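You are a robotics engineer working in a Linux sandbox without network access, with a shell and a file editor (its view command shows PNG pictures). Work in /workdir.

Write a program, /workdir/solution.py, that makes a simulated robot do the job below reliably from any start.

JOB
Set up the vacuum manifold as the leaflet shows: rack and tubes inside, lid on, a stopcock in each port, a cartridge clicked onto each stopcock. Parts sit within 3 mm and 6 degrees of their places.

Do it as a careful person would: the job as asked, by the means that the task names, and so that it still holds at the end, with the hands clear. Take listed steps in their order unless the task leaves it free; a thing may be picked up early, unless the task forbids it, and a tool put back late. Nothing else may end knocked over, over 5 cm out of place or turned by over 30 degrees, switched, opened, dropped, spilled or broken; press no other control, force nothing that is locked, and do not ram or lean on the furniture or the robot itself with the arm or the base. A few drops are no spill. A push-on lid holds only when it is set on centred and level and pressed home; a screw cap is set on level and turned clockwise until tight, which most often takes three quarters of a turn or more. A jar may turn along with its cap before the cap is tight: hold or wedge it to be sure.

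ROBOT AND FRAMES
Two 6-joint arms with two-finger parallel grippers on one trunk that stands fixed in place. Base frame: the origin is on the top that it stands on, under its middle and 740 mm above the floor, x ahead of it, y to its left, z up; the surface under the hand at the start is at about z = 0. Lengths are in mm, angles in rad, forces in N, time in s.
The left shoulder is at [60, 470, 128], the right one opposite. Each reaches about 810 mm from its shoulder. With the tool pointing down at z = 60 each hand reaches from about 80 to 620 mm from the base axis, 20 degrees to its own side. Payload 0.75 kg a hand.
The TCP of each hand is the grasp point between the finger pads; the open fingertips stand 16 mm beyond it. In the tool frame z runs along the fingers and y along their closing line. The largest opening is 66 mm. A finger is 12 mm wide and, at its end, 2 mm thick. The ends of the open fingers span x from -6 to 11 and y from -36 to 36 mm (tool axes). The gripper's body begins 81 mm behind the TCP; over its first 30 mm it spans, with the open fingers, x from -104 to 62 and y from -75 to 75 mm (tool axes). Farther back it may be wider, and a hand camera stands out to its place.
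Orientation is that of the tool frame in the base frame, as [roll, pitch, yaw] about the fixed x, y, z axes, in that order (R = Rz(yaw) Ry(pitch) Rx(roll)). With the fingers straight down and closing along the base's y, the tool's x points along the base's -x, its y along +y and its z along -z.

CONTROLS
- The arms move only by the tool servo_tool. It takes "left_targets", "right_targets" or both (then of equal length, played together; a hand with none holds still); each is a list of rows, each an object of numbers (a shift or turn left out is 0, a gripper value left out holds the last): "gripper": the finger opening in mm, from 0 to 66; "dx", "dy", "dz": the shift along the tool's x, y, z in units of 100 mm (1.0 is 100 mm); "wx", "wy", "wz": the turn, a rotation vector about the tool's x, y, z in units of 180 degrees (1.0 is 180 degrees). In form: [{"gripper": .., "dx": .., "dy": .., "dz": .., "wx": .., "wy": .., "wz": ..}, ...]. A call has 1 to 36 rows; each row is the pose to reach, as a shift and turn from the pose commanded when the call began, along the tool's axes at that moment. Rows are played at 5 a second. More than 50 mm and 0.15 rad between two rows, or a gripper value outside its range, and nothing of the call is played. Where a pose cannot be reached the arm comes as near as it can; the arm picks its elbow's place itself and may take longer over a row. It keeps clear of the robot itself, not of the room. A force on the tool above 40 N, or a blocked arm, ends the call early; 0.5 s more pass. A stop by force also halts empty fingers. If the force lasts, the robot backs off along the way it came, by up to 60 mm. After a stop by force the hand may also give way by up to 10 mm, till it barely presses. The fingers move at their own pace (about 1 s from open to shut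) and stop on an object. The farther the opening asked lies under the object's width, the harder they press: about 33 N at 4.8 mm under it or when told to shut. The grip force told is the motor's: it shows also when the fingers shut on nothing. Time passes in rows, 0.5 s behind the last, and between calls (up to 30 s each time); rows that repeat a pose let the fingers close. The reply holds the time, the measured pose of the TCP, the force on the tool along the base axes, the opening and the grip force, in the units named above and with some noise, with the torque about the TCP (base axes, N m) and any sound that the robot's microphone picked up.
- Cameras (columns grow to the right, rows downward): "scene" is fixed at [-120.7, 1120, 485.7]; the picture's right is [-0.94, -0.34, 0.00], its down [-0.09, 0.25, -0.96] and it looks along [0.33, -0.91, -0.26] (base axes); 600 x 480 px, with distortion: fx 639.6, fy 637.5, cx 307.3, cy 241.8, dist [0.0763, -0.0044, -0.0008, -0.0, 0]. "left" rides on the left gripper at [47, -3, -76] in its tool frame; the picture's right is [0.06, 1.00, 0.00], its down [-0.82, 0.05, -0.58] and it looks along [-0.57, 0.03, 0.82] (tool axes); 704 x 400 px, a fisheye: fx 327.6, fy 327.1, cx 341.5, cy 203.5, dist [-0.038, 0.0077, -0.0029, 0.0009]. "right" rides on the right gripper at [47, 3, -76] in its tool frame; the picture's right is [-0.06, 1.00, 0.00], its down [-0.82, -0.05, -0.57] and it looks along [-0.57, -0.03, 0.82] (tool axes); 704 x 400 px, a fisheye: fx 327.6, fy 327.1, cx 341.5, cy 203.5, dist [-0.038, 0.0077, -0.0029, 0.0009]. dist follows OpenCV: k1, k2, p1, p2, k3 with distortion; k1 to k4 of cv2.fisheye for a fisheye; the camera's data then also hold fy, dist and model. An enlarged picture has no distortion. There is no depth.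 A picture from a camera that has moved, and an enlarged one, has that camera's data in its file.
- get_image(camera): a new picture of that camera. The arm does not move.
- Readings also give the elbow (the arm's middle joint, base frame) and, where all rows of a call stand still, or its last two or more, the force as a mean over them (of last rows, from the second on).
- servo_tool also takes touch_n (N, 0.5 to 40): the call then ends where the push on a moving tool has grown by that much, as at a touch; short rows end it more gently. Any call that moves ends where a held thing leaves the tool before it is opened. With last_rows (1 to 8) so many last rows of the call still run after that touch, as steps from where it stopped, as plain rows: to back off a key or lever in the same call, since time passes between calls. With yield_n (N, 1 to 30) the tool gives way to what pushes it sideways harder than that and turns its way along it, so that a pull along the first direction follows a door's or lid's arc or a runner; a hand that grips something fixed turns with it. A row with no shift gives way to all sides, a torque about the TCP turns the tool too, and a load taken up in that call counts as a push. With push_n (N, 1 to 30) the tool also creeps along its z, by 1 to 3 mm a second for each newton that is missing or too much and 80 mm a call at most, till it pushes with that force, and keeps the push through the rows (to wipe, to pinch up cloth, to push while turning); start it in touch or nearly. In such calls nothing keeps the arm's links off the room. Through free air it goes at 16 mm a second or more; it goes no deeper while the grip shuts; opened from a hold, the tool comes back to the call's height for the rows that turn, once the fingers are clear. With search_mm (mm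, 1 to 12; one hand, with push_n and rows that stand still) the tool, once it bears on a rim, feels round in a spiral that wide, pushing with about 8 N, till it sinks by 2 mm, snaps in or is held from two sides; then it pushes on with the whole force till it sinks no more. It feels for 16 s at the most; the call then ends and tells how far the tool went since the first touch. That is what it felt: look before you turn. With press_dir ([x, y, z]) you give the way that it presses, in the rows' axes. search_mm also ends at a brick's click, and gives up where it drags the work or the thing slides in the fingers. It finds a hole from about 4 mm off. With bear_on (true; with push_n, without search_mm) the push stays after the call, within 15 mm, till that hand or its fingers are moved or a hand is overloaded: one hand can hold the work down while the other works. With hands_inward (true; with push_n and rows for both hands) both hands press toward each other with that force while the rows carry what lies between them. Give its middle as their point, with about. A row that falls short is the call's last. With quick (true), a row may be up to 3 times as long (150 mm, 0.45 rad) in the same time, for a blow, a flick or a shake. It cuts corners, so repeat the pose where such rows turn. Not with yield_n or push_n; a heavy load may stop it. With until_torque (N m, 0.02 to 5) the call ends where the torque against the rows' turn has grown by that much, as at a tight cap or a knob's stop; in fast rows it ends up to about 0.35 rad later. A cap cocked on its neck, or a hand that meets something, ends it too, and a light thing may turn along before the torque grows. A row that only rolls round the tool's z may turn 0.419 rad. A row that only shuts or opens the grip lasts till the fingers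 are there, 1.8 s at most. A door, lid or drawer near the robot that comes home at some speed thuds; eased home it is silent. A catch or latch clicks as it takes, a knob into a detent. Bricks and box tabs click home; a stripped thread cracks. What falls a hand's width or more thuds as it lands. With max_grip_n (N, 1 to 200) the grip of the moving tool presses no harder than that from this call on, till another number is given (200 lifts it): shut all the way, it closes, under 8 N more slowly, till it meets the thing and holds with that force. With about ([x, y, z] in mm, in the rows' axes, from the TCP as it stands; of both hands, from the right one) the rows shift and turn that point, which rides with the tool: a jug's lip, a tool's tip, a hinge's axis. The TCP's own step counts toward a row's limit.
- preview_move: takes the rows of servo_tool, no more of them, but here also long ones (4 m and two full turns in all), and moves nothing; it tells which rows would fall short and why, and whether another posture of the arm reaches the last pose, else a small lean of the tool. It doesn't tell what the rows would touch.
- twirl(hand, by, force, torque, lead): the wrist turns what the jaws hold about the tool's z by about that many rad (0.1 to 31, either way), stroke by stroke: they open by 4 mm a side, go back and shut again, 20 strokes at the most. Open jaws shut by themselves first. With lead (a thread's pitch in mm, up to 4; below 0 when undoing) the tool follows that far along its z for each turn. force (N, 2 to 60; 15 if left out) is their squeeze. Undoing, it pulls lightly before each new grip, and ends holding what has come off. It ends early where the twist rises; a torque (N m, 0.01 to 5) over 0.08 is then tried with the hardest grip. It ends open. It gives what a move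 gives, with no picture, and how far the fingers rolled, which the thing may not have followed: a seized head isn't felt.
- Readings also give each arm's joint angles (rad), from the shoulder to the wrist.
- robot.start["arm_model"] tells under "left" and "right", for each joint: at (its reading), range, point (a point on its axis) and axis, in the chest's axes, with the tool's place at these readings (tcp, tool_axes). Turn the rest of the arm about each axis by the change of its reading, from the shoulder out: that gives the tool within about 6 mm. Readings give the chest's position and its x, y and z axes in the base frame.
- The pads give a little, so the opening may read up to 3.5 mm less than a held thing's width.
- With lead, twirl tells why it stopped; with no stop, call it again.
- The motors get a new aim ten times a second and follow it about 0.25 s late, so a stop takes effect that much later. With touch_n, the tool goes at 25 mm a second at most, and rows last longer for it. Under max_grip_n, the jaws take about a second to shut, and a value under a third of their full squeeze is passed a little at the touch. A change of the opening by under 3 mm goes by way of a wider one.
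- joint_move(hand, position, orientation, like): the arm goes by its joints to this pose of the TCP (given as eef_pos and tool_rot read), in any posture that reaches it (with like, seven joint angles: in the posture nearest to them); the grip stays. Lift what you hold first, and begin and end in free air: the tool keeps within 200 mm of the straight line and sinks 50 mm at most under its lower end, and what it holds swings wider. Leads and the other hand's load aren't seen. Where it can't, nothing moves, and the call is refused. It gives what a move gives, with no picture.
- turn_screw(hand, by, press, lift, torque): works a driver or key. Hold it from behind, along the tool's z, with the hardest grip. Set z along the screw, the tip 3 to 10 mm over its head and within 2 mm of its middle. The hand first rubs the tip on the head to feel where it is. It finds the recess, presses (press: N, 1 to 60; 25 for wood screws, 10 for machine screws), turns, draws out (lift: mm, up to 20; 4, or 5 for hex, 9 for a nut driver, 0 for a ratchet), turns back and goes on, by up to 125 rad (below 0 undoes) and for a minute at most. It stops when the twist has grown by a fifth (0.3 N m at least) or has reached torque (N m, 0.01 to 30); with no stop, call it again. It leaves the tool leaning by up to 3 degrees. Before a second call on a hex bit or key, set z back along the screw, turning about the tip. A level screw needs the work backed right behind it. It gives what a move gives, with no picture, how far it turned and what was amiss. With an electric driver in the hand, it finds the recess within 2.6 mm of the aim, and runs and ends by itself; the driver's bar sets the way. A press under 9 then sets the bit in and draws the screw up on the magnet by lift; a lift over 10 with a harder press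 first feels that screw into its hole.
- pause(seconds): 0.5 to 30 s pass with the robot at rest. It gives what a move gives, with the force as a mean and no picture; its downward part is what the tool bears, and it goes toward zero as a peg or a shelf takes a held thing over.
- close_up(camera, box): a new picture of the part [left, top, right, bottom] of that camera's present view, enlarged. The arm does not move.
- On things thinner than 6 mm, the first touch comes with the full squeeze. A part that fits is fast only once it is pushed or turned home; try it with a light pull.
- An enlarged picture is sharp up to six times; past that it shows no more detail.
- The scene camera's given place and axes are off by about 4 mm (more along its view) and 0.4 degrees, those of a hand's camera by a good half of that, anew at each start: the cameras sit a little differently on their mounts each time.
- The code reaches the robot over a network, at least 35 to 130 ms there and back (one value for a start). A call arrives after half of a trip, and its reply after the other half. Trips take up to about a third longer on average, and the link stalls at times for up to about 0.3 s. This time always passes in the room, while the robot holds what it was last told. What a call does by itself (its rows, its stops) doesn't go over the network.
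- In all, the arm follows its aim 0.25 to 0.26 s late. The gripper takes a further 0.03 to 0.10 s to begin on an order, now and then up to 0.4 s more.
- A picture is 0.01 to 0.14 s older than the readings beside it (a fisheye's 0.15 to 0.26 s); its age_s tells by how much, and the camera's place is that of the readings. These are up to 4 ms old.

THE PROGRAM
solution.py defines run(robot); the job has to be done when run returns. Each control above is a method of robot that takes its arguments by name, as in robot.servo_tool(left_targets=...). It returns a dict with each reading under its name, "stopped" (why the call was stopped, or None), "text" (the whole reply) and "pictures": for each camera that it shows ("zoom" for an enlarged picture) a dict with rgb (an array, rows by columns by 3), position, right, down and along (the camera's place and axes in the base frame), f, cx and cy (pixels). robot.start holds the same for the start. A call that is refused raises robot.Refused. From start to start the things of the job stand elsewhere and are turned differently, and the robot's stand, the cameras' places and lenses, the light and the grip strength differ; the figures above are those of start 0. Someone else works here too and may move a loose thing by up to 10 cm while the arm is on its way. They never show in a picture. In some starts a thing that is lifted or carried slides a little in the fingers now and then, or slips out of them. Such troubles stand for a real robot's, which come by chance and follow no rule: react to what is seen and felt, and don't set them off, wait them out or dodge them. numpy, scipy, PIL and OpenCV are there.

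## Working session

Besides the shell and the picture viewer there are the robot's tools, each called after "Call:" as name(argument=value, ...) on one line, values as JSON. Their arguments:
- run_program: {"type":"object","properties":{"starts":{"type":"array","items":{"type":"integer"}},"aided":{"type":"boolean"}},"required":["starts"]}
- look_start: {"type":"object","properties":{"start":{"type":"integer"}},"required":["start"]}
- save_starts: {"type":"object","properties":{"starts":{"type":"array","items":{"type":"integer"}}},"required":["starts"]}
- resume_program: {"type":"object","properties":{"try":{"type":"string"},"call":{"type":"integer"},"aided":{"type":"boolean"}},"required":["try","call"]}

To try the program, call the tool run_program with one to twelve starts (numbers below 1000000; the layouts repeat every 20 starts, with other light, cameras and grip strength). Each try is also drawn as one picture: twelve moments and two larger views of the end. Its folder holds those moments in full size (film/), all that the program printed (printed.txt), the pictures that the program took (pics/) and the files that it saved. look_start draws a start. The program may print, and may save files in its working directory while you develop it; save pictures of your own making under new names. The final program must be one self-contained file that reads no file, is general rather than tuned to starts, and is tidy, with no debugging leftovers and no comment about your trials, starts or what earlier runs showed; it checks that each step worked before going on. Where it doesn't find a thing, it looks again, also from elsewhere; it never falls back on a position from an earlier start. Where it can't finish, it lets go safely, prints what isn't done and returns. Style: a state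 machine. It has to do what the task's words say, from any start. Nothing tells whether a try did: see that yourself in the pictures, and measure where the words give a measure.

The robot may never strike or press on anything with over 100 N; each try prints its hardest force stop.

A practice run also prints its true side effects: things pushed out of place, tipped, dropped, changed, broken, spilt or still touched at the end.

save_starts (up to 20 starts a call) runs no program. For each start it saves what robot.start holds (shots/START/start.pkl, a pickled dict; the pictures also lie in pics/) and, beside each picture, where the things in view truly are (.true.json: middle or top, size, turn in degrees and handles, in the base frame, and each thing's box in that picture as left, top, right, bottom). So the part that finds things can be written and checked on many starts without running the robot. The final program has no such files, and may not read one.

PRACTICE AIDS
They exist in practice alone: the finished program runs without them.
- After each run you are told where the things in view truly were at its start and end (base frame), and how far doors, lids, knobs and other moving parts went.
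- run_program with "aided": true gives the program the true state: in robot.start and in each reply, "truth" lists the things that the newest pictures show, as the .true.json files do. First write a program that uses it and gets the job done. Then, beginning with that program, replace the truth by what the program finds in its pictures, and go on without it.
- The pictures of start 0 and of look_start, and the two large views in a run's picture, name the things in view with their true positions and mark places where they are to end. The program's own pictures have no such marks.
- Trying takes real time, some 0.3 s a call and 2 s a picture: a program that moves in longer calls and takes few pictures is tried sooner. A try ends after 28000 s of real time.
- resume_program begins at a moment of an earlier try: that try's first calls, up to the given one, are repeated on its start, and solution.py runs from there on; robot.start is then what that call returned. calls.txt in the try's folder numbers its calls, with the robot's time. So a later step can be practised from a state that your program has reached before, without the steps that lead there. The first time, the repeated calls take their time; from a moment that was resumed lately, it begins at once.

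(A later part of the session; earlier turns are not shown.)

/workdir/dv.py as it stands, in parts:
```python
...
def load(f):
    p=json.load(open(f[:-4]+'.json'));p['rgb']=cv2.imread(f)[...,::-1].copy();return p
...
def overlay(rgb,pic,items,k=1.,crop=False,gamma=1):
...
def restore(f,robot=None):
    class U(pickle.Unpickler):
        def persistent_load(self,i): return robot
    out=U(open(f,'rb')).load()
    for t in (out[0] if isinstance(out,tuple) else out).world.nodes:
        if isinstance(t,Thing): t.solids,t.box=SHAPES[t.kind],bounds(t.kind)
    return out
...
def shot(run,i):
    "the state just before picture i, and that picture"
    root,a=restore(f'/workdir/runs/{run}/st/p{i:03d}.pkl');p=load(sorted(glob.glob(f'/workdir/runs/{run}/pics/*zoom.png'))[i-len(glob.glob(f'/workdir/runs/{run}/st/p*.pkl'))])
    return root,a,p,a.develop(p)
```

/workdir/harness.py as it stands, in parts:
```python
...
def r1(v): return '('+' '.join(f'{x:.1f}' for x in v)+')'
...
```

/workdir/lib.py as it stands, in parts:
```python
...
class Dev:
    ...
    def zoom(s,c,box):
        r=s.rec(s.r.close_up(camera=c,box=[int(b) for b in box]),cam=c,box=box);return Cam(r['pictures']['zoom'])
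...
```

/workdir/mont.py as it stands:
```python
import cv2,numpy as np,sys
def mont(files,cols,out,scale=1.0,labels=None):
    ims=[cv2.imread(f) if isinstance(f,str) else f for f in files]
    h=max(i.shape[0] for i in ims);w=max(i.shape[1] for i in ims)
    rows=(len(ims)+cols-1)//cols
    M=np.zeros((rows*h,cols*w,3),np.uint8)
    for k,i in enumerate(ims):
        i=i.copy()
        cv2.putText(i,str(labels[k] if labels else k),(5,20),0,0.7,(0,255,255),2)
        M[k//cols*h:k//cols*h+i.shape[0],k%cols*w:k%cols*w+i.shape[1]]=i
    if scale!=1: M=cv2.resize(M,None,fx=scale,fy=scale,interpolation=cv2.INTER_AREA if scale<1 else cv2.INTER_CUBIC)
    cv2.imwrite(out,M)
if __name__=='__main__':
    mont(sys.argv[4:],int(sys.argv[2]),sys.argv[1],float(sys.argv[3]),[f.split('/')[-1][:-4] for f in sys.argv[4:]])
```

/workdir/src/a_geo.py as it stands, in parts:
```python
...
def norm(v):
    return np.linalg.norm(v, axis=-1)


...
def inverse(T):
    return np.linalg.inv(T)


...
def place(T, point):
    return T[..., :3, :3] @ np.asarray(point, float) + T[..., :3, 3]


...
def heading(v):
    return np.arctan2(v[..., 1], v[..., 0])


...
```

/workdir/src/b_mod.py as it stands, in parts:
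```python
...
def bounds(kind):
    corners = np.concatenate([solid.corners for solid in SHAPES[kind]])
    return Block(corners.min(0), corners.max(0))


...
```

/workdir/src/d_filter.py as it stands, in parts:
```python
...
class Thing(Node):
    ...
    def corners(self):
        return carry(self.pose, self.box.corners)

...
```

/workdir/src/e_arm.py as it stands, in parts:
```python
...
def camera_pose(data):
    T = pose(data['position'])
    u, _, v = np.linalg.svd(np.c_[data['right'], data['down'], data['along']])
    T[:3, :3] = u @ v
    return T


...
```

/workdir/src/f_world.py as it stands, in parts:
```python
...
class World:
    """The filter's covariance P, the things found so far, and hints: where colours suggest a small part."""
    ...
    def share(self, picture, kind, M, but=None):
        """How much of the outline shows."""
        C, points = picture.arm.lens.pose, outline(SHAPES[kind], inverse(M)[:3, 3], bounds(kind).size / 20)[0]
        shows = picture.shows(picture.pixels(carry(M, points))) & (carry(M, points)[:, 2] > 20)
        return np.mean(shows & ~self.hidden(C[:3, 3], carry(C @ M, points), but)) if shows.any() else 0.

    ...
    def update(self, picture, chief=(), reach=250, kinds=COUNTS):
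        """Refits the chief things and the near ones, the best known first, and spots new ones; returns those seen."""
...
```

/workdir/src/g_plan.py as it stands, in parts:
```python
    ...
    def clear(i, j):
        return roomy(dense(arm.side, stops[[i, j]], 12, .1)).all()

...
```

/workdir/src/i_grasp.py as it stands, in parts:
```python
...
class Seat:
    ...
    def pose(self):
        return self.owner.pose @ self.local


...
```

```bash
cd /workdir; cut -c1-190 runs/032_start101/log.txt | head -120
```

```text
c0 p0 6s begin 
c4 p0 12s survey cpu8 finge*+9
c6 p1 29s survey finge*+9 tT+8 lid+9
c9 p2 43s survey finge*+8 leafl+7 tT+8 tank+8
c12 p3 58s survey finge*+9 leafl+7 lid+9 rack+7
c15 p4 64s survey leafl+9 tT+8 pT+9 tank+8 rack+10
c17 p5 70s survey leafl+6 pT+8 tank+7 lid+9 rack+8
c19 p6 81s survey leafl+7 tT+7 pT+8 tank+8 rack-3(c0.0l0.5s0)
c22 p7 89s survey pT+8
c25 p8 97s survey tT+7 pT-5(c0.5l0.4s1) tank-7(c0.2l0.6s0) lid+7 rack+10
c28 p9 107s search cpu7 pT+6 lid+10 pT-6(c0.6l0.3s1) tank+6 pT+6
c33 p12 117s search cpu6 pT+7 lid+10 tank-5(c0.5l0.4s0) rack+7 rack+8 pT+8 lid+9 rack+8
c38 p16 126s search tank-5(c0.5l0.5s0) rack+9 cartr+10
c41 p18 137s search leafl+7 tank+8
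c44 p19 146s search pT+10 stopc+8
c48 p21 153s search 
c50 p22 156s search 
c52 p23 156s search 
FOUND [1, 1, 1, 1, 1, 1, 6, 5, 6]
c52 p23 156s choose 
c52 p23 163s inspect leafl+7 pT+8 tank+7 lid+8 rack+9 cartr+9 cartr+8 stopc+9 stopc+9 stopc+8
c54 p24 163s choose 
c54 p24 176s inspect leafl+8 tT+7 tank-6(c0.4l0.4s1) rack+7 cartr+6 stopc+8
c57 p25 176s choose == rack at (156.9 2.7 48.6) left cost 2.6 tilt 15 seat (0.0 0.0 14.5) 
c57 p25 188s approach (0.5 0.7 71.8)(-0.2 0.2 -0.1) gap 23.3 tank+7 rack+8 stopc+8
c61 p26 191s close_in (-2.1 0.0 27.5)(0.0 0.0 0.1) gap 23.3 tank+7 rack+9 stopc+7
c63 p27 197s grasp (-0.5 -0.2 -0.8)(0.1 -0.2 -0.2) gap 13.3 
c65 p27 202s lift (-0.3 -0.0 0.4)(-0.0 -0.2 -0.2) gap 13.3 rack*+9 tank+6 stopc+7
c67 p28 214s carry (-4.9 1.3 126.7)(0.3 -0.0 0.3) cpu6 rack*+8 leafl+7 tank+6 rack*+8 tank+7 rack*+9 leafl+7 tank+8
c73 p31 218s align (-2.3 -3.2 111.0)(-0.1 0.4 -0.3) rack*+9 leafl+7 tank+7
c75 p32 234s insert (-0.5 -1.3 0.2)(-0.1 -0.1 0.0) 
c78 p32 237s press (-0.4 -2.1 2.6)(-0.0 0.0 -0.0) rack*+9 leafl+8 tank+6 stopc+8 stopc+8
c81 p33 243s right (0.4 -0.9 1.1)(-0.0 0.0 -0.1) 
c82 p33 246s press (-1.6 -0.7 0.7)(-0.1 0.0 -0.1) rack*+9 leafl+8 tank+8 stopc+8 stopc+8
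c85 p34 252s right (-1.2 -0.6 1.8)(-0.2 0.2 -0.2) 
c86 p34 254s press (-2.1 -0.1 0.6)(0.0 -0.2 -0.1) rack*+9 leafl+8 tank+8 stopc+8 stopc+7
c89 p35 261s release (-2.3 -0.2 0.2)(-0.1 -0.0 -0.1) 
c91 p35 261s check (-3.1 0.0 1.1)(-0.0 -0.1 -0.2) leafl+7 tank+8 rack+10 stopc+7 stopc+9
c92 p36 261s choose == rack at (345.6 -4.9 63.4) right cost 2.8 tilt 15 seat (0.0 0.0 14.5) 
c92 p36 272s approach (-1.8 -3.3 67.8)(0.5 0.1 0.2) gap 66.0 tank+9 rack+9
c96 p37 272s choose == tube at (449.8 333.0 49.0) left cost 4.8 tilt 30 seat (82.0 0.0 4.0) 
c96 p37 287s approach (-3.2 -3.9 69.9)(-0.0 -0.0 -0.2) gap 26.0 tT+8 tube+10
c101 p38 290s close_in (1.7 0.2 24.8)(0.1 0.4 -0.1) gap 26.0 tT+10 tube+10
c103 p39 295s grasp (-1.5 -0.1 0.6)(0.2 -0.0 -0.1) gap 14.5 
c105 p39 300s lift (-1.4 -0.5 0.3)(0.4 -0.1 0.1) gap 14.5 tube*+10 tT+9
c107 p40 307s carry (1.8 -3.5 69.3)(-0.0 -0.0 -0.2) tube*+9 tank+7 rack+9
c109 p41 310s align (-1.0 0.8 59.3)(0.1 0.2 -0.1) tube*+9 tank+8 rack+6
c111 p42 324s insert (-0.7 -0.2 -0.1)(-0.1 0.1 0.1) 
c114 p42 327s press (-0.1 0.7 0.1)(0.1 -0.1 0.2) tube*+9 tank+8 rack+10
c117 p43 333s release (0.7 0.5 0.2)(0.2 -0.2 0.3) 
c119 p43 333s check (-0.0 -0.3 0.4)(-0.0 -0.1 0.3) tank-6(c0.6l0.3s0) rack+9 tube+9
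c120 p44 333s choose == tube at (364.5 330.9 49.1) left cost 2.9 tilt 15 seat (52.0 0.0 4.0) 
c120 p44 345s approach (-0.8 -0.2 69.0)(-0.0 -0.3 0.1) gap 26.1 tT+9 tube+9
c124 p45 348s close_in (-2.5 -0.8 26.1)(0.1 -0.3 -0.2) gap 26.1 tT+9 tube+9
c126 p46 354s grasp (1.0 0.4 -0.2)(-0.3 0.2 -0.2) gap 14.5 
c128 p46 358s lift (0.7 0.9 -0.1)(-0.6 0.3 -0.1) gap 14.5 tube*+8 tT+9
c130 p47 365s carry (0.7 -3.0 73.1)(0.1 -0.2 -0.2) tube*+8 tank+6 rack+9
c132 p48 369s align (-0.2 -1.3 60.9)(0.1 -0.1 0.1) tube*+8 tank-5(c0.5l0.4s0) rack+10
c134 p49 381s insert (-0.1 -0.9 4.3)(0.0 -0.4 -0.1) 
c137 p49 384s press (-0.6 -1.0 2.0)(-0.2 -0.0 0.2) tube*+9 tank+8 rack+9
c140 p50 389s right (-0.2 -0.3 2.9)(-0.1 -0.0 -0.0) 
c141 p50 391s press (-0.3 -0.4 0.2)(-0.1 -0.0 -0.0) tube*+9 tank+8 rack+9
c144 p51 398s release (0.0 -0.3 0.2)(-0.0 -0.1 0.0) 
c146 p51 398s check (-0.3 -0.6 0.2)(0.1 -0.1 -0.0) tank-5(c0.5l0.3s2) rack+9 tube+9
c147 p52 398s choose == rack at (344.6 -1.7 63.0) left cost 3.0 tilt 15 seat (0.0 0.0 14.5) 
c147 p52 406s approach (-1.8 1.1 70.5)(-0.2 -0.3 0.2) gap 23.2 tank+7 rack+9 tube+9 tube+8 stopc+9
c151 p53 409s close_in (-2.2 3.7 27.3)(-0.2 0.0 -0.1) gap 23.2 leafl+7 tank+8 rack+9 tube+9 tube+8 stopc-5(c0.6l0.2s1) stopc+8
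c153 p54 417s grasp (0.8 -0.3 0.5)(0.2 -0.1 0.1) gap 13.1 rack*+9 leafl+8 tank+7 tube+8 tube+8 stopc+6 stopc+8
c156 p55 424s right (0.8 2.5 0.9)(0.4 0.0 -0.2) 
c157 p55 426s press (1.2 1.2 0.7)(0.1 -0.2 -0.1) rack*+9 leafl+8 tank+6 tube+8 tube+8 stopc+7 stopc+7
c160 p56 434s release (1.8 1.5 0.7)(0.1 -0.3 0.0) 
c162 p56 434s check (1.6 1.2 0.6)(-0.1 -0.1 -0.2) leafl+7 tank+7 rack+9 tube+9 tube+8 stopc+6 stopc+8
c163 p57 434s choose == tube at (365.3 268.4 49.1) left cost 2.9 tilt 15 seat (22.0 0.0 4.0) 
c163 p57 446s approach (0.9 0.7 68.8)(-0.2 -0.2 0.0) gap 25.7 tT+7 tube+9
c167 p58 449s close_in (-0.2 -1.1 24.1)(-0.1 0.1 0.1) gap 25.7 tT+8 tube+9
c169 p59 455s grasp (0.8 -0.3 0.3)(0.2 0.2 -0.0) gap 14.7 
c171 p59 459s lift (0.6 -0.9 0.6)(0.7 0.6 -0.1) gap 14.7 tube*+8 tT+8
c173 p60 466s carry (0.6 -1.6 69.9)(0.3 -0.5 -0.2) tube*+9 tank+6 rack+10
c175 p61 470s align (-1.9 -0.4 59.0)(0.1 0.0 -0.1) tube*+9 tank+6 rack+9
c177 p62 482s insert (0.3 -0.5 0.3)(-0.1 0.0 0.0) 
c180 p62 485s press (-0.8 -0.7 1.1)(-0.1 0.0 -0.1) tube*+9 tank+7 rack+9
c183 p63 491s release (-0.2 0.1 1.3)(-0.0 0.0 -0.1) 
c185 p63 491s check (-0.6 -0.0 0.7)(-0.1 -0.1 -0.1) tank+6 rack+9 tube+9
c186 p64 491s choose == rack at (348.4 -10.3 62.7) left cost 3.1 tilt 15 seat (0.0 0.0 14.5) 
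c186 p64 498s approach (-1.5 -2.9 69.8)(0.1 0.1 0.2) gap 23.9 tank+7 rack+9 tube+7 tube+7 tube+7 stopc+8
c190 p65 501s close_in (-0.7 1.5 25.0)(0.0 -0.1 -0.1) gap 23.9 leafl+7 tank+8 rack+9 tube+7 tube+8 tube+7 stopc+8 stopc+6
c192 p66 508s grasp (0.1 -0.2 -0.4)(0.1 -0.2 -0.1) gap 13.3 rack*+9 leafl+8 tank+6 tube+8 tube+8 tube+8 stopc+8 stopc+8
c195 p67 515s right (0.6 0.2 0.6)(0.1 -0.2 0.0) 
c196 p67 518s press (0.1 -0.1 0.6)(0.1 -0.2 0.1) rack*+9 leafl+8 tank+7 tube+8 tube+8 tube+8 stopc+7 stopc+9
c199 p68 525s release (0.7 -0.1 0.5)(0.0 -0.2 0.0) 
c201 p68 525s check (-0.2 -0.3 0.5)(-0.1 -0.2 -0.0) leafl+7 tank+8 rack+9 tube+8 tube+9 tube+8 stopc+8 stopc+8
c202 p69 525s choose == tube at (450.4 269.9 49.1) left cost 2.4 tilt 0 seat (-22.0 0.0 4.0) 
c202 p69 537s approach (-2.0 -1.5 70.2)(-0.1 0.1 0.2) gap 26.0 tT+8 tube+9
c206 p70 540s close_in (-1.3 0.1 24.0)(0.2 -0.1 -0.2) gap 26.0 tT+10 tube+9
c208 p71 545s grasp (-0.6 -0.5 0.2)(0.3 0.0 0.1) gap 14.5 
c210 p71 550s lift (-1.5 -0.9 -0.0)(0.7 0.0 0.1) gap 14.5 tube*+8 tT+9
c212 p72 556s carry (2.2 -3.2 72.3)(0.1 -0.2 -0.3) tube*+8 tank+8 rack+9 tube+7
c214 p73 560s align (0.7 0.2 60.1)(0.0 -0.4 -0.1) tube*+9 tank+6 rack+10
c216 p74 572s insert (0.6 -0.3 2.4)(-0.1 -0.0 -0.0) 
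c219 p74 574s press (0.6 -0.2 1.9)(0.0 -0.2 -0.1) tube*+9 tank+6 rack+8
c222 p75 579s right (-0.1 -0.2 0.4)(0.0 -0.0 0.1) 
c223 p75 582s press (0.1 -0.4 0.6)(0.1 -0.2 -0.0) tube*+9 tank+6 rack+9
c226 p76 588s release (1.0 -0.3 0.7)(0.1 -0.3 0.0) 
c228 p76 588s check (0.7 -0.1 0.9)(0.0 -0.1 0.0) tank+6 rack+9 tube+9
c229 p77 588s choose == tube at (366.8 206.3 49.1) left cost 2.3 tilt 0 seat (-52.0 0.0 4.0) 
c229 p77 597s approach (2.1 -0.3 69.1)(-0.3 0.2 0.2) gap 26.0 tT+9 tube+9
c233 p78 600s close_in (-0.1 0.4 24.3)(-0.1 0.4 0.0) gap 26.0 tT+10 tube+8
c235 p79 606s grasp (1.3 0.3 0.7)(-0.2 0.4 0.1) gap 14.6 
c237 p79 610s lift (1.2 0.7 1.1)(-0.5 0.3 0.1) gap 14.6 tube*+8 tT+10
c239 p80 617s carry (-2.3 -2.0 74.3)(-0.1 -0.4 -0.1) tube*+8 tank+8 rack+9
c241 p81 621s align (0.3 -2.6 61.8)(-0.0 -0.1 -0.2) tube*+8 tank+8 rack+10
c243 p82 632s insert (-1.0 0.7 0.7)(0.1 0.1 0.1) 
c246 p82 635s press (0.3 -0.2 0.3)(0.0 -0.3 0.1) tube*+8 tank+7 rack+9
c249 p83 641s release (0.1 -0.7 0.5)(-0.1 -0.1 0.1) 
c251 p83 641s check (0.4 -0.3 0.6)(-0.0 -0.1 0.1) tank+7 rack+9 tube+9
c252 p84 641s choose == tube at (451.6 207.7 49.1) left cost 2.3 tilt 0 seat (-82.0 0.0 4.0) 
c252 p84 650s approach (1.5 -0.4 70.9)(-0.4 -0.2 0.2) gap 26.0 tT+8 tube+9
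c256 p85 653s close_in (-1.4 -0.7 25.3)(0.0 -0.2 0.1) gap 26.0 tT+9 tube+9
c258 p86 658s grasp (1.3 0.3 0.3)(-0.2 -0.0 -0.0) gap 14.5 
c260 p86 663s lift (1.4 -0.2 0.6)(0.2 0.1 -0.1) gap 14.5 tube*+8 tT+9
```

```bash
cd /workdir; ls runs/032_start101 | head -20; cat runs/032_start101/printed.txt | tail; cut -c1-170 runs/032_start101/log.txt | sed -n '135,260p' | grep -v -E ' (close_in|lift|release) '
```

```text
calls.txt
film
film.png
log.txt
pics
printed.txt
solution.py
st
world.pkl
cpu 321 [1, 6, 1, 5, 0] troubles 2
c291 p96 741s carry (0.5 -0.8 15.1)(-0.1 -0.1 -0.2) lid*+9 pT+8 tank+7 rack+7 stopc+8
c293 p97 745s lay (-1.0 0.6 0.7)(0.1 -0.1 0.4) 
c296 p97 750s check (0.2 0.2 0.1)(-0.1 0.3 0.2) pT+8 tank+9 lid+9 cartr+8 stopc+6
c297 p98 750s choose == lid at (247.7 -279.7 23.6) right cost 2.7 tilt 15 seat (0.0 0.0 114.0) 
c297 p98 761s approach (2.1 -1.5 69.9)(0.2 0.2 -0.1) gap 41.4 pT+6 lid+9 cartr+8 stopc+9
c303 p100 770s grasp (0.1 -0.0 0.3)(-0.0 0.2 -0.2) gap 31.6 
c307 p101 790s carry (-0.3 -1.0 24.7)(-0.1 -0.0 0.2) lid*+9 tank+7 lid*+9 tank+8 lid*+9 leafl+6
c313 p104 793s align (1.4 2.3 16.5)(0.1 -0.1 -0.1) lid*+9 leafl-6(c0.6l0.2s0)
c315 p105 800s insert (-0.8 0.3 1.1)(-0.0 0.1 0.3) 
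c317 p105 805s press (-0.8 1.5 1.0)(0.1 -0.0 0.2) lid*+9 leafl+6
c320 p106 810s right (0.0 -0.6 0.9)(0.2 0.2 0.1) 
c321 p106 814s press (0.0 0.8 1.0)(0.1 0.1 0.0) lid*+9 leafl+6
c326 p107 820s check (0.4 0.6 1.0)(0.1 0.0 0.1) leafl+6 lid+9 stopc+8
c327 p108 820s choose 
c327 p108 827s survey pT+8 tank+8 lid+8
c330 p109 827s search 
c330 p109 827s choose 
c330 p109 832s survey leafl+8 tT+9 pT+8 tank+7 lid+9
c332 p110 832s search 
c332 p110 832s choose 
c332 p110 838s survey leafl+7 pT+7 tank+6
c334 p111 838s search 
c334 p111 838s choose == stopcock at (449.1 -126.7 18.3) right cost 2.8 tilt 0 seat (22.0 0.0 18.8) 
c334 p111 852s approach (-1.1 -1.3 69.5)(0.5 -0.5 -0.0) gap 23.2 pT+8 stopc+9
c340 p113 860s grasp (0.2 -0.2 1.0)(0.3 -0.1 0.1) gap 10.4 
c344 p114 872s carry (-1.1 0.5 29.0)(0.1 0.2 0.2) stopc*+8 lid+9
c346 p115 875s align (-2.6 1.5 14.8)(-0.0 0.0 0.0) stopc*+8 lid+8
c348 p116 882s insert (-0.1 -0.8 7.7)(0.3 0.6 0.1) 
c350 p116 886s press (-0.8 0.2 3.2)(0.0 0.1 0.0) stopc*+8 lid+8
!! the stopcock did not go in
c353 p117 886s jammed 
c353 p117 890s align (-0.4 0.0 26.0)(0.1 0.3 0.0) stopc*+8 lid+8
c355 p118 897s insert (0.5 -1.3 7.3)(0.2 0.4 0.1) 
c357 p118 901s press (-0.4 0.2 -1.0)(-0.3 -0.3 0.1) stopc*+8 lid+8
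!! release: the right arm cannot go straight there
!! recover: the right arm cannot go straight there
c361 p119 904s recover 
c362 p119 904s recover 
c362 p119 904s search 
c362 p119 904s choose 
c362 p119 912s survey leafl+7 tT-5(c0.5l0.3s0)
c365 p120 912s search 
c365 p120 912s choose 
c365 p120 921s survey pT+8 tank+8
c369 p121 921s search 
c369 p121 921s choose 
c369 p121 928s survey tT+8 pT+8 tank+7 lid+8
c371 p122 928s search 
c371 p122 928s choose == stopcock at (453.9 45.1 18.8) left cost 5.3 tilt 15 seat (-82.0 0.0 18.8) 
c371 p122 944s approach (3.0 0.3 71.5)(1.3 -0.4 -0.1) gap 22.6 tank+7 stopc+9
c378 p124 952s grasp (-0.7 -0.4 -1.8)(0.6 0.1 -0.3) gap 10.9 
c382 p125 961s carry (-1.8 2.0 27.6)(0.5 0.1 -0.6) stopc*+9 tank-4(c0.4l0.1s0) lid+8
c384 p126 965s align (-2.6 -1.7 17.3)(-0.1 0.5 -0.2) stopc*+9 tank-4(c0.4l0.3s0) lid+7
c386 p127 973s insert (1.2 0.1 3.0)(0.1 -0.4 0.1) 
c388 p127 977s press (-0.1 0.0 -0.4)(0.1 -0.0 -0.0) stopc*+8 tank+8 lid+7
c393 p128 983s check (0.2 0.3 -0.2)(0.4 -0.4 -1.4) tank-6(c0.6l0.4s0) lid+8 stopc+9
c394 p129 983s choose 
c394 p129 990s survey leafl+8 tT+8 pT+8 tank+8 lid+9
c397 p130 990s search 
c397 p130 990s choose 
c397 p130 994s survey leafl+7 tT+8 pT+8 tank+6 lid+10
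c399 p131 994s search 
c399 p131 994s choose 
c399 p131 1003s survey pT+9
c402 p132 1003s search 
c402 p132 1003s choose == stopcock at (242.9 -35.2 18.1) left cost 3.0 tilt 15 seat (-52.0 0.0 18.8) 
c402 p132 1018s approach (-1.0 -5.3 75.3)(-0.3 -0.3 0.1) gap 22.8 tank+7 stopc+9
c409 p134 1026s grasp (-0.5 -0.1 1.4)(0.1 -0.1 0.0) gap 11.7 
c413 p135 1038s carry (-2.2 1.6 30.6)(-0.1 -0.2 -0.5) stopc*+9 lid+9 stopc+9
c415 p136 1041s align (-0.0 1.2 20.5)(0.1 0.0 -0.0) stopc*+9 lid+9 stopc+9
c417 p137 1049s insert (1.3 0.3 2.3)(-0.0 -0.3 0.1) 
c419 p137 1053s press (0.5 -0.4 -0.8)(0.0 -0.1 0.1) stopc*+9 lid+9 stopc+9
c424 p138 1058s check (-0.5 -1.3 -1.8)(-0.3 -0.2 -0.1) lid-6(c0.6l0.4s0) stopc+9 stopc+9
c425 p139 1058s choose == lid at (346.8 -4.8 133.4) right cost 2.5 tilt 15 seat (0.0 0.0 114.0) 
c425 p139 1072s approach (1.0 -0.1 66.2)(-0.1 0.1 0.2) gap 42.0 leafl+7 lid+9 stopc+9 stopc+9 stopc+10
c432 p141 1080s grasp (1.0 0.3 1.1)(0.2 0.1 0.2) gap 31.5 lid*+8 leafl+6 stopc+9 stopc+10 stopc+8
c435 p142 1086s right (0.2 -2.5 0.2)(-0.2 -0.2 0.2) 
c436 p142 1090s press (-0.9 -0.5 -0.1)(0.0 -0.1 0.1) lid*+9 leafl+6 stopc+8 stopc+10 stopc+8
c441 p143 1096s check (-0.7 -0.9 -0.7)(0.1 0.1 0.1) leafl+7 lid+9 stopc+9 stopc+10 stopc+10
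c442 p144 1096s choose == stopcock at (337.9 76.5 150.3) left cost 2.7 tilt 0 seat (-82.0 0.0 18.8) 
c442 p144 1108s approach (-0.2 2.4 67.7)(0.2 -0.2 -2.4) gap 66.1 tank-6(c0.6l0.1s1) lid+8 stopc+9 stopc+9
c446 p145 1108s choose 
c446 p145 1115s survey leafl+7 tT+9 pT+7 tank+7 lid+8
c448 p146 1115s search 
c448 p146 1115s choose 
c448 p146 1128s survey leafl+6 pT+8 tank+7 lid+9
c452 p147 1128s search 
c452 p147 1128s choose 
c452 p147 1140s survey tT+7 pT+8 tank+7
c455 p148 1140s search 
c455 p148 1140s choose == stopcock at (486.9 -333.8 23.7) right cost 2.7 tilt 0 seat (52.0 0.0 18.8) 
c455 p148 1154s approach (-1.9 0.5 67.9)(-0.0 0.0 0.4) gap 22.7 pT+9 stopc+9
c462 p150 1162s grasp (-0.3 0.5 1.6)(-0.7 0.1 0.4) gap 11.1 
c466 p151 1171s carry (0.1 -2.1 30.6)(0.2 -0.2 1.2) stopc*+9 lid+9 stopc+9
c468 p152 1174s align (-0.8 -1.4 19.9)(0.1 -0.1 -0.0) stopc*+9 lid+8 stopc+9
c470 p153 1182s insert (0.2 0.1 2.7)(-0.0 0.4 -0.0) 
c472 p153 1185s press (0.8 -0.1 -0.8)(-0.0 -0.3 -0.0) stopc*+9 lid+9 stopc+9
c477 p154 1191s check (0.4 0.1 -0.9)(0.5 -0.0 -0.1) lid+8 stopc+9 stopc+9
c478 p155 1191s choose 
c478 p155 1198s survey leafl+8 pT+8 tank+6 lid+9
c481 p156 1198s search 
c481 p156 1198s choose 
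c481 p156 1209s survey leafl+6 tT+7 pT+7 tank+7 lid+9
c484 p157 1209s search 
c484 p157 1209s choose 
c484 p157 1213s survey leafl+6 tT+6 pT+8 tank+8
c486 p158 1213s search 
```

View /workdir/runs/032_start101/film.png

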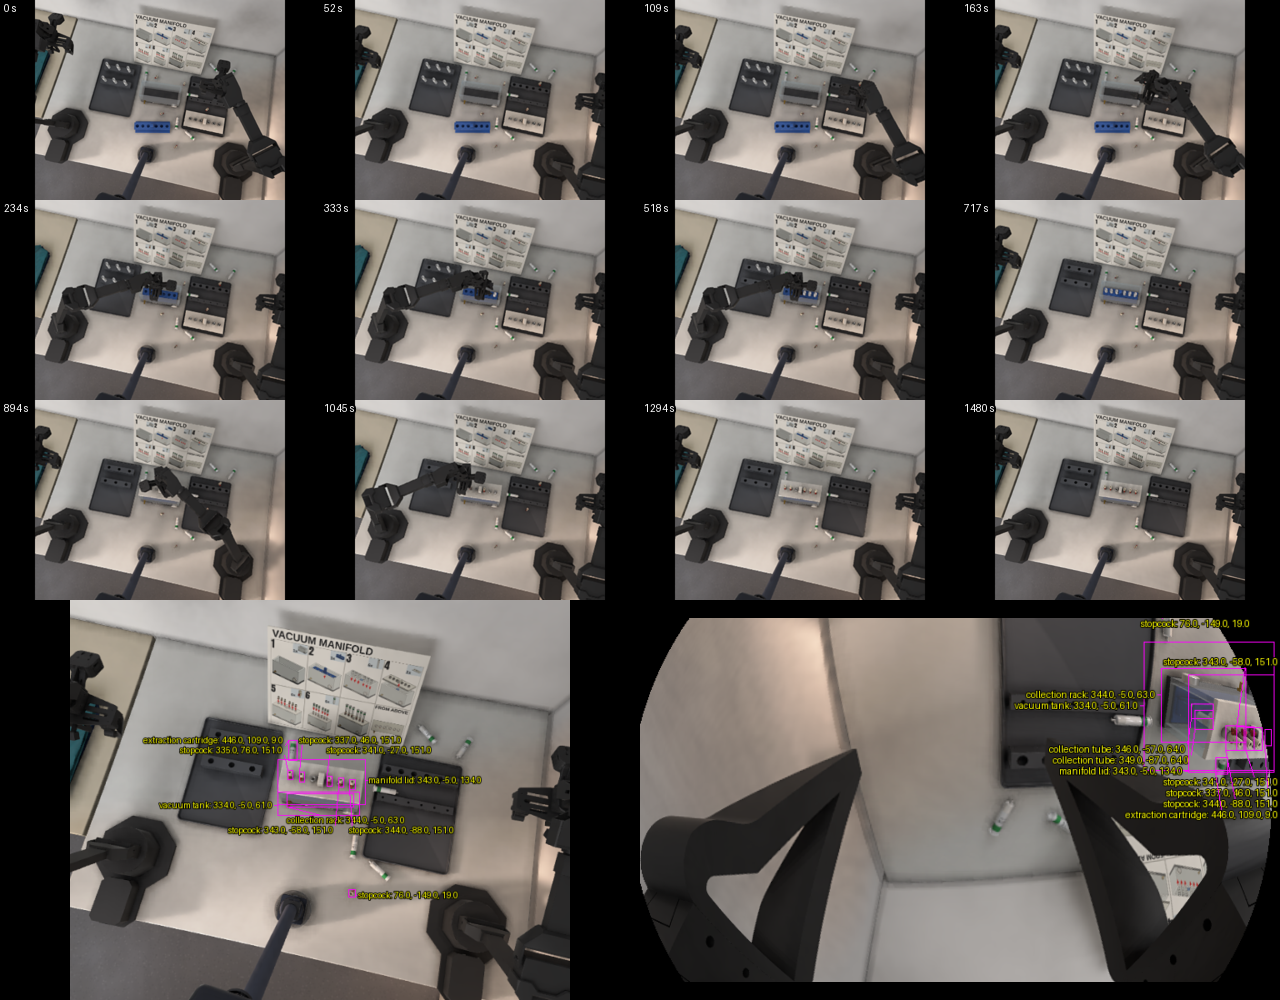

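```bash
cd /workdir; cat > t15.py <<'E'
from harness import *
run=sys.argv[1];at=np.array(eval(sys.argv[2]),float)
N=len(glob.glob(f'runs/{run}/st/p*.pkl'))
tiles=[];lab=[]
for i in range(int(sys.argv[3]),int(sys.argv[4])):
    job,a=restore(f'/workdir/runs/{run}/st/p{i:03d}.pkl');w=job.world
    fs=sorted(glob.glob(f'/workdir/runs/{run}/pics/*zoom.png'));f=fs[i-N];j=json.load(open(f[:-4]+'.json'))
    C=camera_pose(j);q=place(inverse(C),at)
    if q[2]<30: continue
    u=q[:2]*j['f']/q[2]+(j['cx'],j['cy'])
    if not(0<u[0]<704 and 0<u[1]<704): continue
    im=cv2.imread(f);r=int(70*j['f']/q[2]);t=cv2.getRectSubPix(im,(2*r,2*r),tuple(map(float,u)))
    cv2.imwrite(f'/tmp/o{len(tiles):02d}.png',cv2.resize(t,(200,200),interpolation=cv2.INTER_CUBIC));tiles.append(f'/tmp/o{len(tiles):02d}.png');lab.append(f'{i} {norm(q)/j["f"]:.2f}')
    print(i,a.side,round(norm(q)),round(norm(q)/j['f'],2),[(h.kind[0],*h.at.round()) for h in w.hints if norm(h.at-at)<90].__len__(),len([e for e in job.hands.examined if norm(e-at)<40]))
mont(tiles[:24],6,'v/a.png',1,lab[:24])
E
python t15.py 032_start101 "(76,-149,19)" 0 26
```

```text
0 left 642 1.6 0 0
1 right 549 1.36 2 0
3 right 645 1.6 2 0
5 right 610 1.51 1 0
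8 left 555 1.38 1 0
14 right 285 0.21 1 0
16 right 278 0.2 1 1
21 right 279 0.2 1 2
22 right 277 0.2 1 3
25 left 313 0.48 1 3
```

View /workdir/v/a.png

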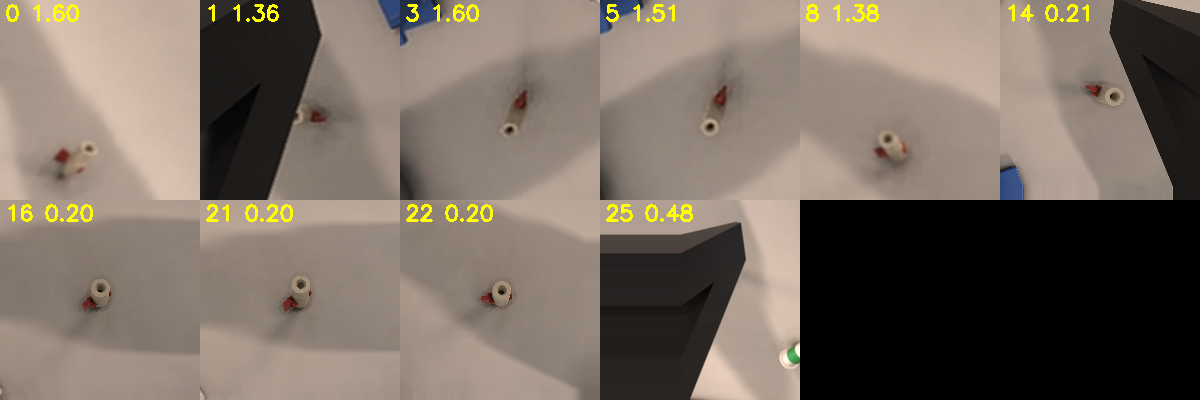

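```bash
cd /workdir; cat > t16.py <<'E'
from harness import *
run=sys.argv[1];fs=[];lab=[]
_id=World.identify
import dv
_F=dv.Fit
for i in map(int,sys.argv[2].split(',')):
    job,a,p,pic=shot(run,i);w=job.world;fits=[]
    class F(_F):
        def __init__(s,*a): super().__init__(*a);fits.append(s)
    def ident(self,pic,kind,ray):
        dv.Fit=F;fits.clear();r=_id(self,pic,kind,ray);dv.Fit=_F
        f=max(fits,key=lambda f:f.merit);W=pic.arm.lens.pose@f.M
        print(i,kind,bool(r),r1(place(W,18*Z)),r1(W[:3,2]),f'm{f.matched:.2f} c{f.colour:.2f} l{f.least:.2f} s{f.surprise:.0f} merit{f.merit:.2f} share{self.share(pic,kind,f.M):.2f}')
        n=f'/tmp/o{len(fs):02d}.png';im=overlay(p['rgb'],pic,[(SHAPES[kind],f.M)],2,True,.8);cv2.imwrite(n,cv2.resize(im,None,fx=400/max(im.shape),fy=400/max(im.shape)));fs.append(n);lab.append(str(i));return r
    World.identify=ident
    w.update(pic,(),380)
mont(fs,4,'v/a.png',1,lab)
E
python t16.py 032_start101 14,16,21,22
```

```text
14 stopcock False (86.5 -152.0 21.5) (-0.8 0.4 -0.4) m0.32 c0.52 l0.06 s0 merit0.22 share1.00
16 stopcock False (86.0 -150.2 13.0) (-1.0 0.3 0.0) m0.33 c0.67 l0.07 s0 merit0.22 share1.00
21 stopcock False (89.5 -149.2 16.5) (0.9 0.1 0.5) m0.21 c0.25 l0.03 s0 merit0.15 share1.00
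22 stopcock False (78.9 -149.4 12.4) (0.7 -0.6 -0.4) m0.35 c0.59 l0.10 s0 merit0.23 share1.00
```

View /workdir/v/a.png

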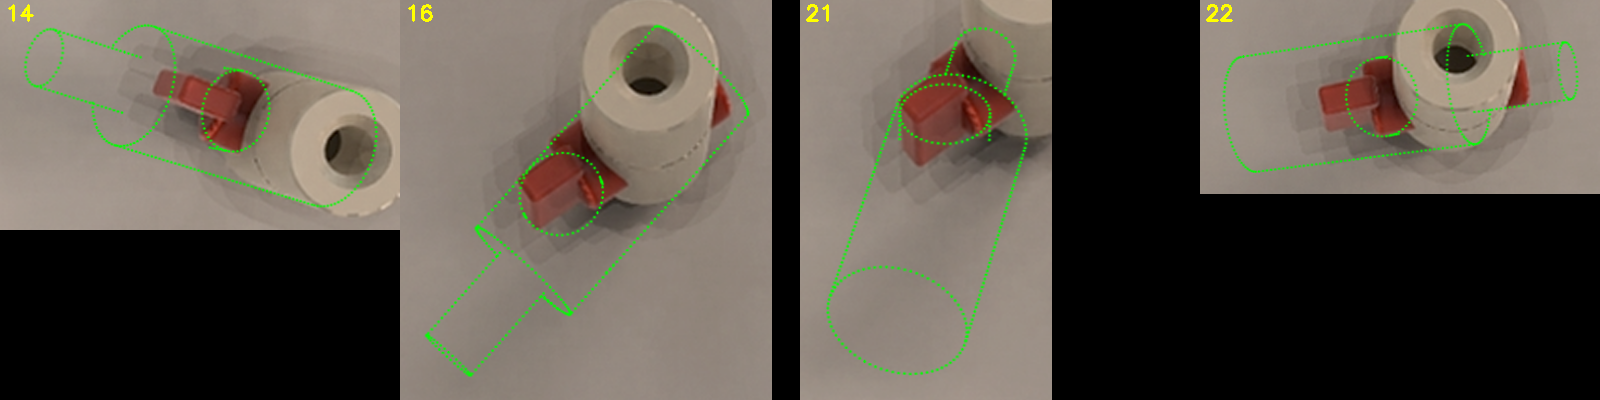

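```bash
cd /workdir; for n in 102 103 104 107; do echo == $n; grep -E '^!!|STOP|TEXT' runs/032_start$n/log.txt | cut -c1-120 | uniq -c | head -24; done; echo; cut -c1-170 runs/032_start102/log.txt | grep -n -B14 -A6 -m1 '^!! [a-z_]*:'
```

```text
== 102
      1 !! carry: no clear way for the left arm
      1 !! lift: cannot convert float NaN to integer
      1 !! carry: no clear way for the left arm
     17 !! lift: cannot convert float NaN to integer
      3 !! set_down: cannot convert float NaN to integer
      1 !! not done: 1 of 6 tube(s) not seen in place
      1 !! not done: 1 of 1 lid(s) not seen in place
      1 !! not done: 6 of 6 stopcock(s) not seen in place
      1 !! not done: 6 of 6 cartridge(s) not seen in place
== 103
      3 !! the lid did not go in
      1 !! jammed: taking it out for a new approach
      3 !! the lid did not go in
      1 !! jammed: taking it out for a new approach
      1 !! the stopcock did not go in
     17 !! choose: no way to move a stopcock
      1 !! not done: 1 of 6 stopcock(s) not seen in place
      1 !! not done: 6 of 6 cartridge(s) not seen in place
== 104
      1 !! release: the right arm cannot go straight there
      1 !! recover: the right arm cannot go straight there
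      3 !! the lid did not go in
      1 !! jammed: taking it out for a new approach
      3 !! the lid did not go in
      1 !! jammed: taking it out for a new approach
     17 !! choose: no way to move a stopcock
      1 !! not done: 1 of 1 rack(s) not seen in place
      1 !! not done: 1 of 1 lid(s) not seen in place
      1 !! not done: 1 of 6 stopcock(s) not seen in place
      1 !! not done: 6 of 6 cartridge(s) not seen in place
== 107
     17 !! choose: no way to move a stopcock
      1 !! not done: 1 of 6 stopcock(s) not seen in place
      1 !! not done: 6 of 6 cartridge(s) not seen in place

115-c252 p82 680s check (-1.0 0.0 0.7)(0.1 0.1 -0.0) tank-6(c0.6l0.4s1) rack+9 tube+9
116-c253 p83 680s choose == rack at (190.7 -73.5 63.0) right cost 2.9 tilt 0 seat (0.0 0.0 14.5) 
117-c253 p83 695s approach (-0.7 0.4 70.8)(-0.1 0.3 0.3) gap 23.6 pT+6 tank+6 lid+8 rack+10 tube+7 tube+9 tube+7 tube+7 tube+7
118-c258 p84 698s close_in (-0.4 0.8 25.5)(0.2 0.1 0.3) gap 23.6 pT-5(c0.5l0.3s0) tank+7 lid+9 rack+10 tube+8 tube+8 tube+7 tube+9 tube+9
119-c260 p85 705s grasp (0.2 -0.3 -1.3)(0.2 -0.1 -0.1) gap 13.3 rack*+10 pT+7 tank+6 lid+8 tube+8 tube+7 tube+6 tube+9 tube+9
120-c263 p86 712s right (-0.5 -1.1 0.4)(-0.1 0.3 0.1) 
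121-c264 p86 714s press (-0.2 -1.4 0.5)(-0.2 0.2 0.1) rack*+10 pT+7 tank+7 lid+8 tube+7 tube+7 tube+7 tube+9 tube+9
122-c267 p87 722s release (0.0 -0.8 0.6)(-0.0 0.1 0.1) 
123-c269 p87 722s check (1.1 -1.5 0.7)(-0.0 0.0 0.1) pT-5(c0.5l0.3s0) tank+7 lid+6 rack+10 tube+8 tube+8 tube+7 tube+8 tube+9
124-c270 p88 722s choose == tube at (365.6 331.9 49.1) left cost 3.3 tilt 15 seat (82.0 0.0 4.0) 
125-c270 p88 735s approach (1.3 -1.4 70.0)(-0.2 -0.4 0.1) gap 25.7 tT+9 tube+9
126-c275 p89 738s close_in (0.3 -1.0 24.5)(0.2 -0.2 -0.0) gap 25.7 tT+9 tube+10
127-c277 p90 742s grasp (-0.7 -0.6 0.2)(0.4 -0.2 -0.1) gap 14.5 
128-c279 p90 747s lift (-0.4 -0.5 0.2)(0.4 -0.1 -0.0) gap 14.5 tube*+9 tT+9
129:!! carry: no clear way for the left arm
130-c281 p91 757s carry (nan nan nan)(0.0 0.0 0.0) 
131-c283 p92 758s recover 
132-Traceback (most recent call last):
133-  File "/workdir/harness.py", line 42, in wrapped
134-    try: return state()
135-                ~~~~~^^
```

```bash
cd /workdir; python - <<'E'
from dv import *
for s in (0,1,2,3,4,5,7,8):
    W=pickle.load(open(f'worlds/{s}.pkl','rb'));o=[]
    for k,T in W:
        if k=='tube': continue
        m=place(T,bounds(k).corners.mean(0))
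        if k in BIG: o.append(f"{k[:5] if ' ' not in k else k[0]+'T'}({T[0,3]:.0f},{T[1,3]:.0f},{heading(T[:3,0])/DEG:.0f}°)")
        else: o.append(f"{k[0].upper() if T[2,2]>.9 else k[0]}({m[0]:.0f},{m[1]:.0f},{m[2]:.0f})")
    print(s,' '.join(o))
E
```

```text
0 tT(268,276,-2°) rack(172,280,-92°) lid(199,-279,91°) tank(292,16,-87°) leafl(487,16,-90°) pT(299,-279,1°) S(410,-461,17) c(335,-420,6) S(451,-146,17) c(362,-197,13) c(520,-288,5) S(572,-367,14) S(455,-6,20) c(424,-63,9) c(58,-224,8) S(192,-92,19) c(50,-107,8)
1 tT(348,269,1°) lid(247,-279,90°) rack(157,3,-78°) tank(346,-3,-87°) leafl(532,-3,-90°) pT(349,-279,0°) S(322,-283,22) S(450,-123,16) c(390,-190,15) S(487,-332,24) c(156,-212,7) c(212,-130,7) S(243,-34,18) S(453,45,21) c(448,108,9) c(570,-395,9) c(596,-279,8)
2 tT(346,268,0°) pT(344,-280,-0°) rack(249,270,-90°) leafl(530,-5,-90°) lid(244,-281,90°) tank(190,-77,-174°) c(377,-430,8) c(477,-224,12) S(444,-468,18) s(330,-249,30) S(420,-27,14) S(482,-39,16) c(479,-140,10) s(136,-305,4) c(300,54,10) c(415,38,11) c(628,-389,10)
3 tT(331,263,-8°) pT(345,-283,-0°) rack(235,276,-98°) tank(345,-8,-90°) lid(244,-282,-90°) leafl(533,-19,-91°) c(343,-433,7) S(519,-530,16) c(419,-508,6) c(406,-273,10) s(485,-244,4) S(432,-132,17) c(482,-77,7) c(433,-18,6) c(604,-299,6) S(215,43,16) S(251,-5,14)
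4 tT(280,249,-7°) pT(342,-281,-0°) lid(242,-278,90°) tank(334,-2,-173°) rack(182,261,-97°) leafl(530,-3,-91°) c(381,-392,15) c(402,-240,12) S(403,-300,21) c(508,-370,19) c(420,-496,7) s(528,-396,8) S(321,-154,19) S(411,-97,22) c(501,-97,7) c(199,-111,5) S(488,-25,19) S(116,-133,10)
5 tT(276,269,-3°) pT(294,-278,0°) rack(180,275,87°) lid(193,-279,90°) leafl(481,-12,-89°) c(262,-427,11) c(355,-350,12) c(356,-217,12) c(387,-521,7) c(548,-464,8) S(172,-16,19) S(117,-13,18) S(118,-211,19) S(71,-214,17)
7 tT(350,269,1°) pT(349,-280,0°) rack(254,269,-89°) lid(248,-280,-90°) leafl(532,-7,-90°) tank(239,11,-61°) c(335,-426,7) S(549,-427,18) c(523,-509,8) c(495,-323,15) S(502,-238,22) S(371,-68,21) s(419,-148,10) S(492,-127,18) c(463,-60,12) c(645,-281,8) c(360,18,3) S(479,99,19)
8 tT(372,226,-5°) pT(402,-326,1°) rack(276,235,-95°) leafl(583,-52,-90°) lid(301,-328,-89°) tank(422,-22,-17°) s(464,-406,8) c(546,-318,13) c(596,-542,7) S(379,-195,19) c(552,-378,16) c(445,-198,16) S(170,-279,16) c(216,-290,7) S(246,56,15) S(318,-177,5)
```

```bash
cd /workdir; cut -c1-170 runs/032_start103/log.txt | sed -n '/== lid/,/== stopc/p' | head -60
```

```text
c280 p94 727s choose == lid at (244.2 -282.0 22.9) right cost 2.5 tilt 0 seat (0.0 0.0 114.0) 
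c280 p94 737s approach (0.1 0.7 69.9)(-0.2 -0.2 -0.3) gap 41.5 pT+8 tank+7 lid+9 rack+7
c284 p95 740s close_in (0.7 -1.2 25.1)(-0.0 -0.1 -0.3) gap 41.5 pT+7 tank+8 lid+8 rack+8
c286 p96 746s grasp (-0.0 0.1 0.0)(-0.2 -0.1 -0.0) gap 31.4 
c288 p96 750s lift (-0.3 -0.2 0.1)(0.0 -0.4 -0.2) gap 31.4 lid*+9 pT+6 tank+7 rack+7 cartr+8
c290 p97 767s carry (0.7 -2.4 29.0)(-0.0 0.0 0.7) cpu5 lid*+8 leafl+6 tank+8 lid*+8 leafl+7 tank+9 rack+10 lid*+8 stopc+8
c296 p100 771s align (1.2 -0.8 14.1)(0.1 -0.5 0.2) lid*+8 stopc+8
c298 p101 778s insert (0.6 -0.5 6.7)(0.2 0.4 0.1) 
c300 p101 782s press (1.0 0.2 6.0)(-1.1 -0.1 -0.1) lid*+8 cartr+9 stopc+7
!! the lid did not go in
c303 p102 782s jammed 
c303 p102 786s align (0.5 0.6 15.3)(0.2 0.0 0.0) lid*+8 stopc+9
c305 p103 794s insert (0.8 -0.4 6.8)(0.2 0.5 0.2) 
c307 p103 798s press (1.5 -0.5 5.9)(-0.7 -0.4 0.0) lid*+8 cartr+9 stopc+7
!! the lid did not go in
c310 p104 798s jammed 
c310 p104 801s align (0.4 1.3 16.1)(0.3 0.1 0.1) lid*+8 stopc+7
c312 p105 809s insert (0.6 -2.3 6.4)(0.2 0.5 0.1) 
c314 p105 813s press (2.0 -2.2 6.3)(-0.0 -0.4 -0.3) lid*+8 stopc+8
!! the lid did not go in
!! jammed: taking it out for a new approach
c317 p106 813s jammed 
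c317 p106 815s recover 
c318 p106 818s lift (-1.9 -1.6 -0.0)(2.6 -2.8 0.2) gap 31.4 lid*+8 stopc+7
c320 p107 829s carry (0.3 0.6 24.4)(0.2 0.0 0.1) lid*+7 tank-5(c0.5l0.5s0) lid*+8 tank+8 lid*+8 stopc+9
c326 p110 832s align (1.9 -0.9 15.3)(-0.0 -0.2 0.1) lid*+8 stopc+8
c328 p111 840s insert (-0.2 1.0 6.7)(0.3 0.3 0.0) 
c330 p111 844s press (0.2 1.9 6.3)(-0.1 -0.1 -0.2) lid*+8 stopc+8
!! the lid did not go in
c333 p112 844s jammed 
c333 p112 847s align (1.3 1.2 15.9)(0.2 -0.0 -0.2) lid*+8 stopc+8
c335 p113 854s insert (-0.3 -0.2 6.8)(0.2 0.5 -0.1) 
c337 p113 858s press (0.1 -0.1 5.7)(-0.7 -0.4 -0.2) lid*+8 stopc+8
!! the lid did not go in
c340 p114 858s jammed 
c340 p114 862s align (0.9 0.7 16.2)(0.2 -0.1 -0.1) lid*+8 stopc+7
c342 p115 869s insert (0.3 -0.2 6.8)(0.4 0.5 -0.0) 
c344 p115 873s press (1.0 0.3 6.5)(0.4 -0.4 -0.3) lid*+8 stopc+8
!! the lid did not go in
!! jammed: taking it out for a new approach
c347 p116 873s jammed 
c347 p116 875s recover 
c348 p116 878s lift (-3.1 -2.2 -1.0)(4.0 -5.5 0.7) gap 31.9 lid*+8 stopc+9
c350 p117 890s carry (1.1 0.3 24.7)(0.1 -0.3 -0.1) cpu6 lid*+8 tank+7 rack+8 tube+9 tube+8 tube+10 tube+9 tube+7 tube+10 lid*+8 tank+7 lid*+8 leafl+9
c356 p120 894s align (0.3 0.5 16.6)(0.1 -0.0 0.1) lid*+8 leafl+10 stopc+8
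c358 p121 901s insert (-1.3 0.2 -0.0)(0.0 0.2 0.1) 
c360 p121 905s press (1.1 0.5 -0.4)(-0.2 -0.1 -0.0) lid*+7 stopc+8 stopc+9
c363 p122 912s release (-1.5 0.2 -0.3)(-0.3 0.2 -0.1) 
c365 p122 912s check (0.6 0.7 0.3)(-0.2 0.1 -0.0) lid+9
c366 p123 912s choose 
c366 p123 922s survey leafl+6 tT+8 pT+7 tank+7 lid+9
c370 p124 922s search 
c370 p124 922s choose 
c370 p124 927s survey tT+8
c372 p125 927s search 
c372 p125 927s choose 
c372 p125 934s survey leafl+9 tT+7
c374 p126 934s search 
c374 p126 934s choose == stopcock at (250.5 -4.1 18.3) left cost 3.0 tilt 15 seat (22.0 0.0 18.8) 
c396 p133 989s choose == lid at (344.6 -8.7 133.8) left cost 2.5 tilt 15 seat (0.0 0.0 114.0) 
```

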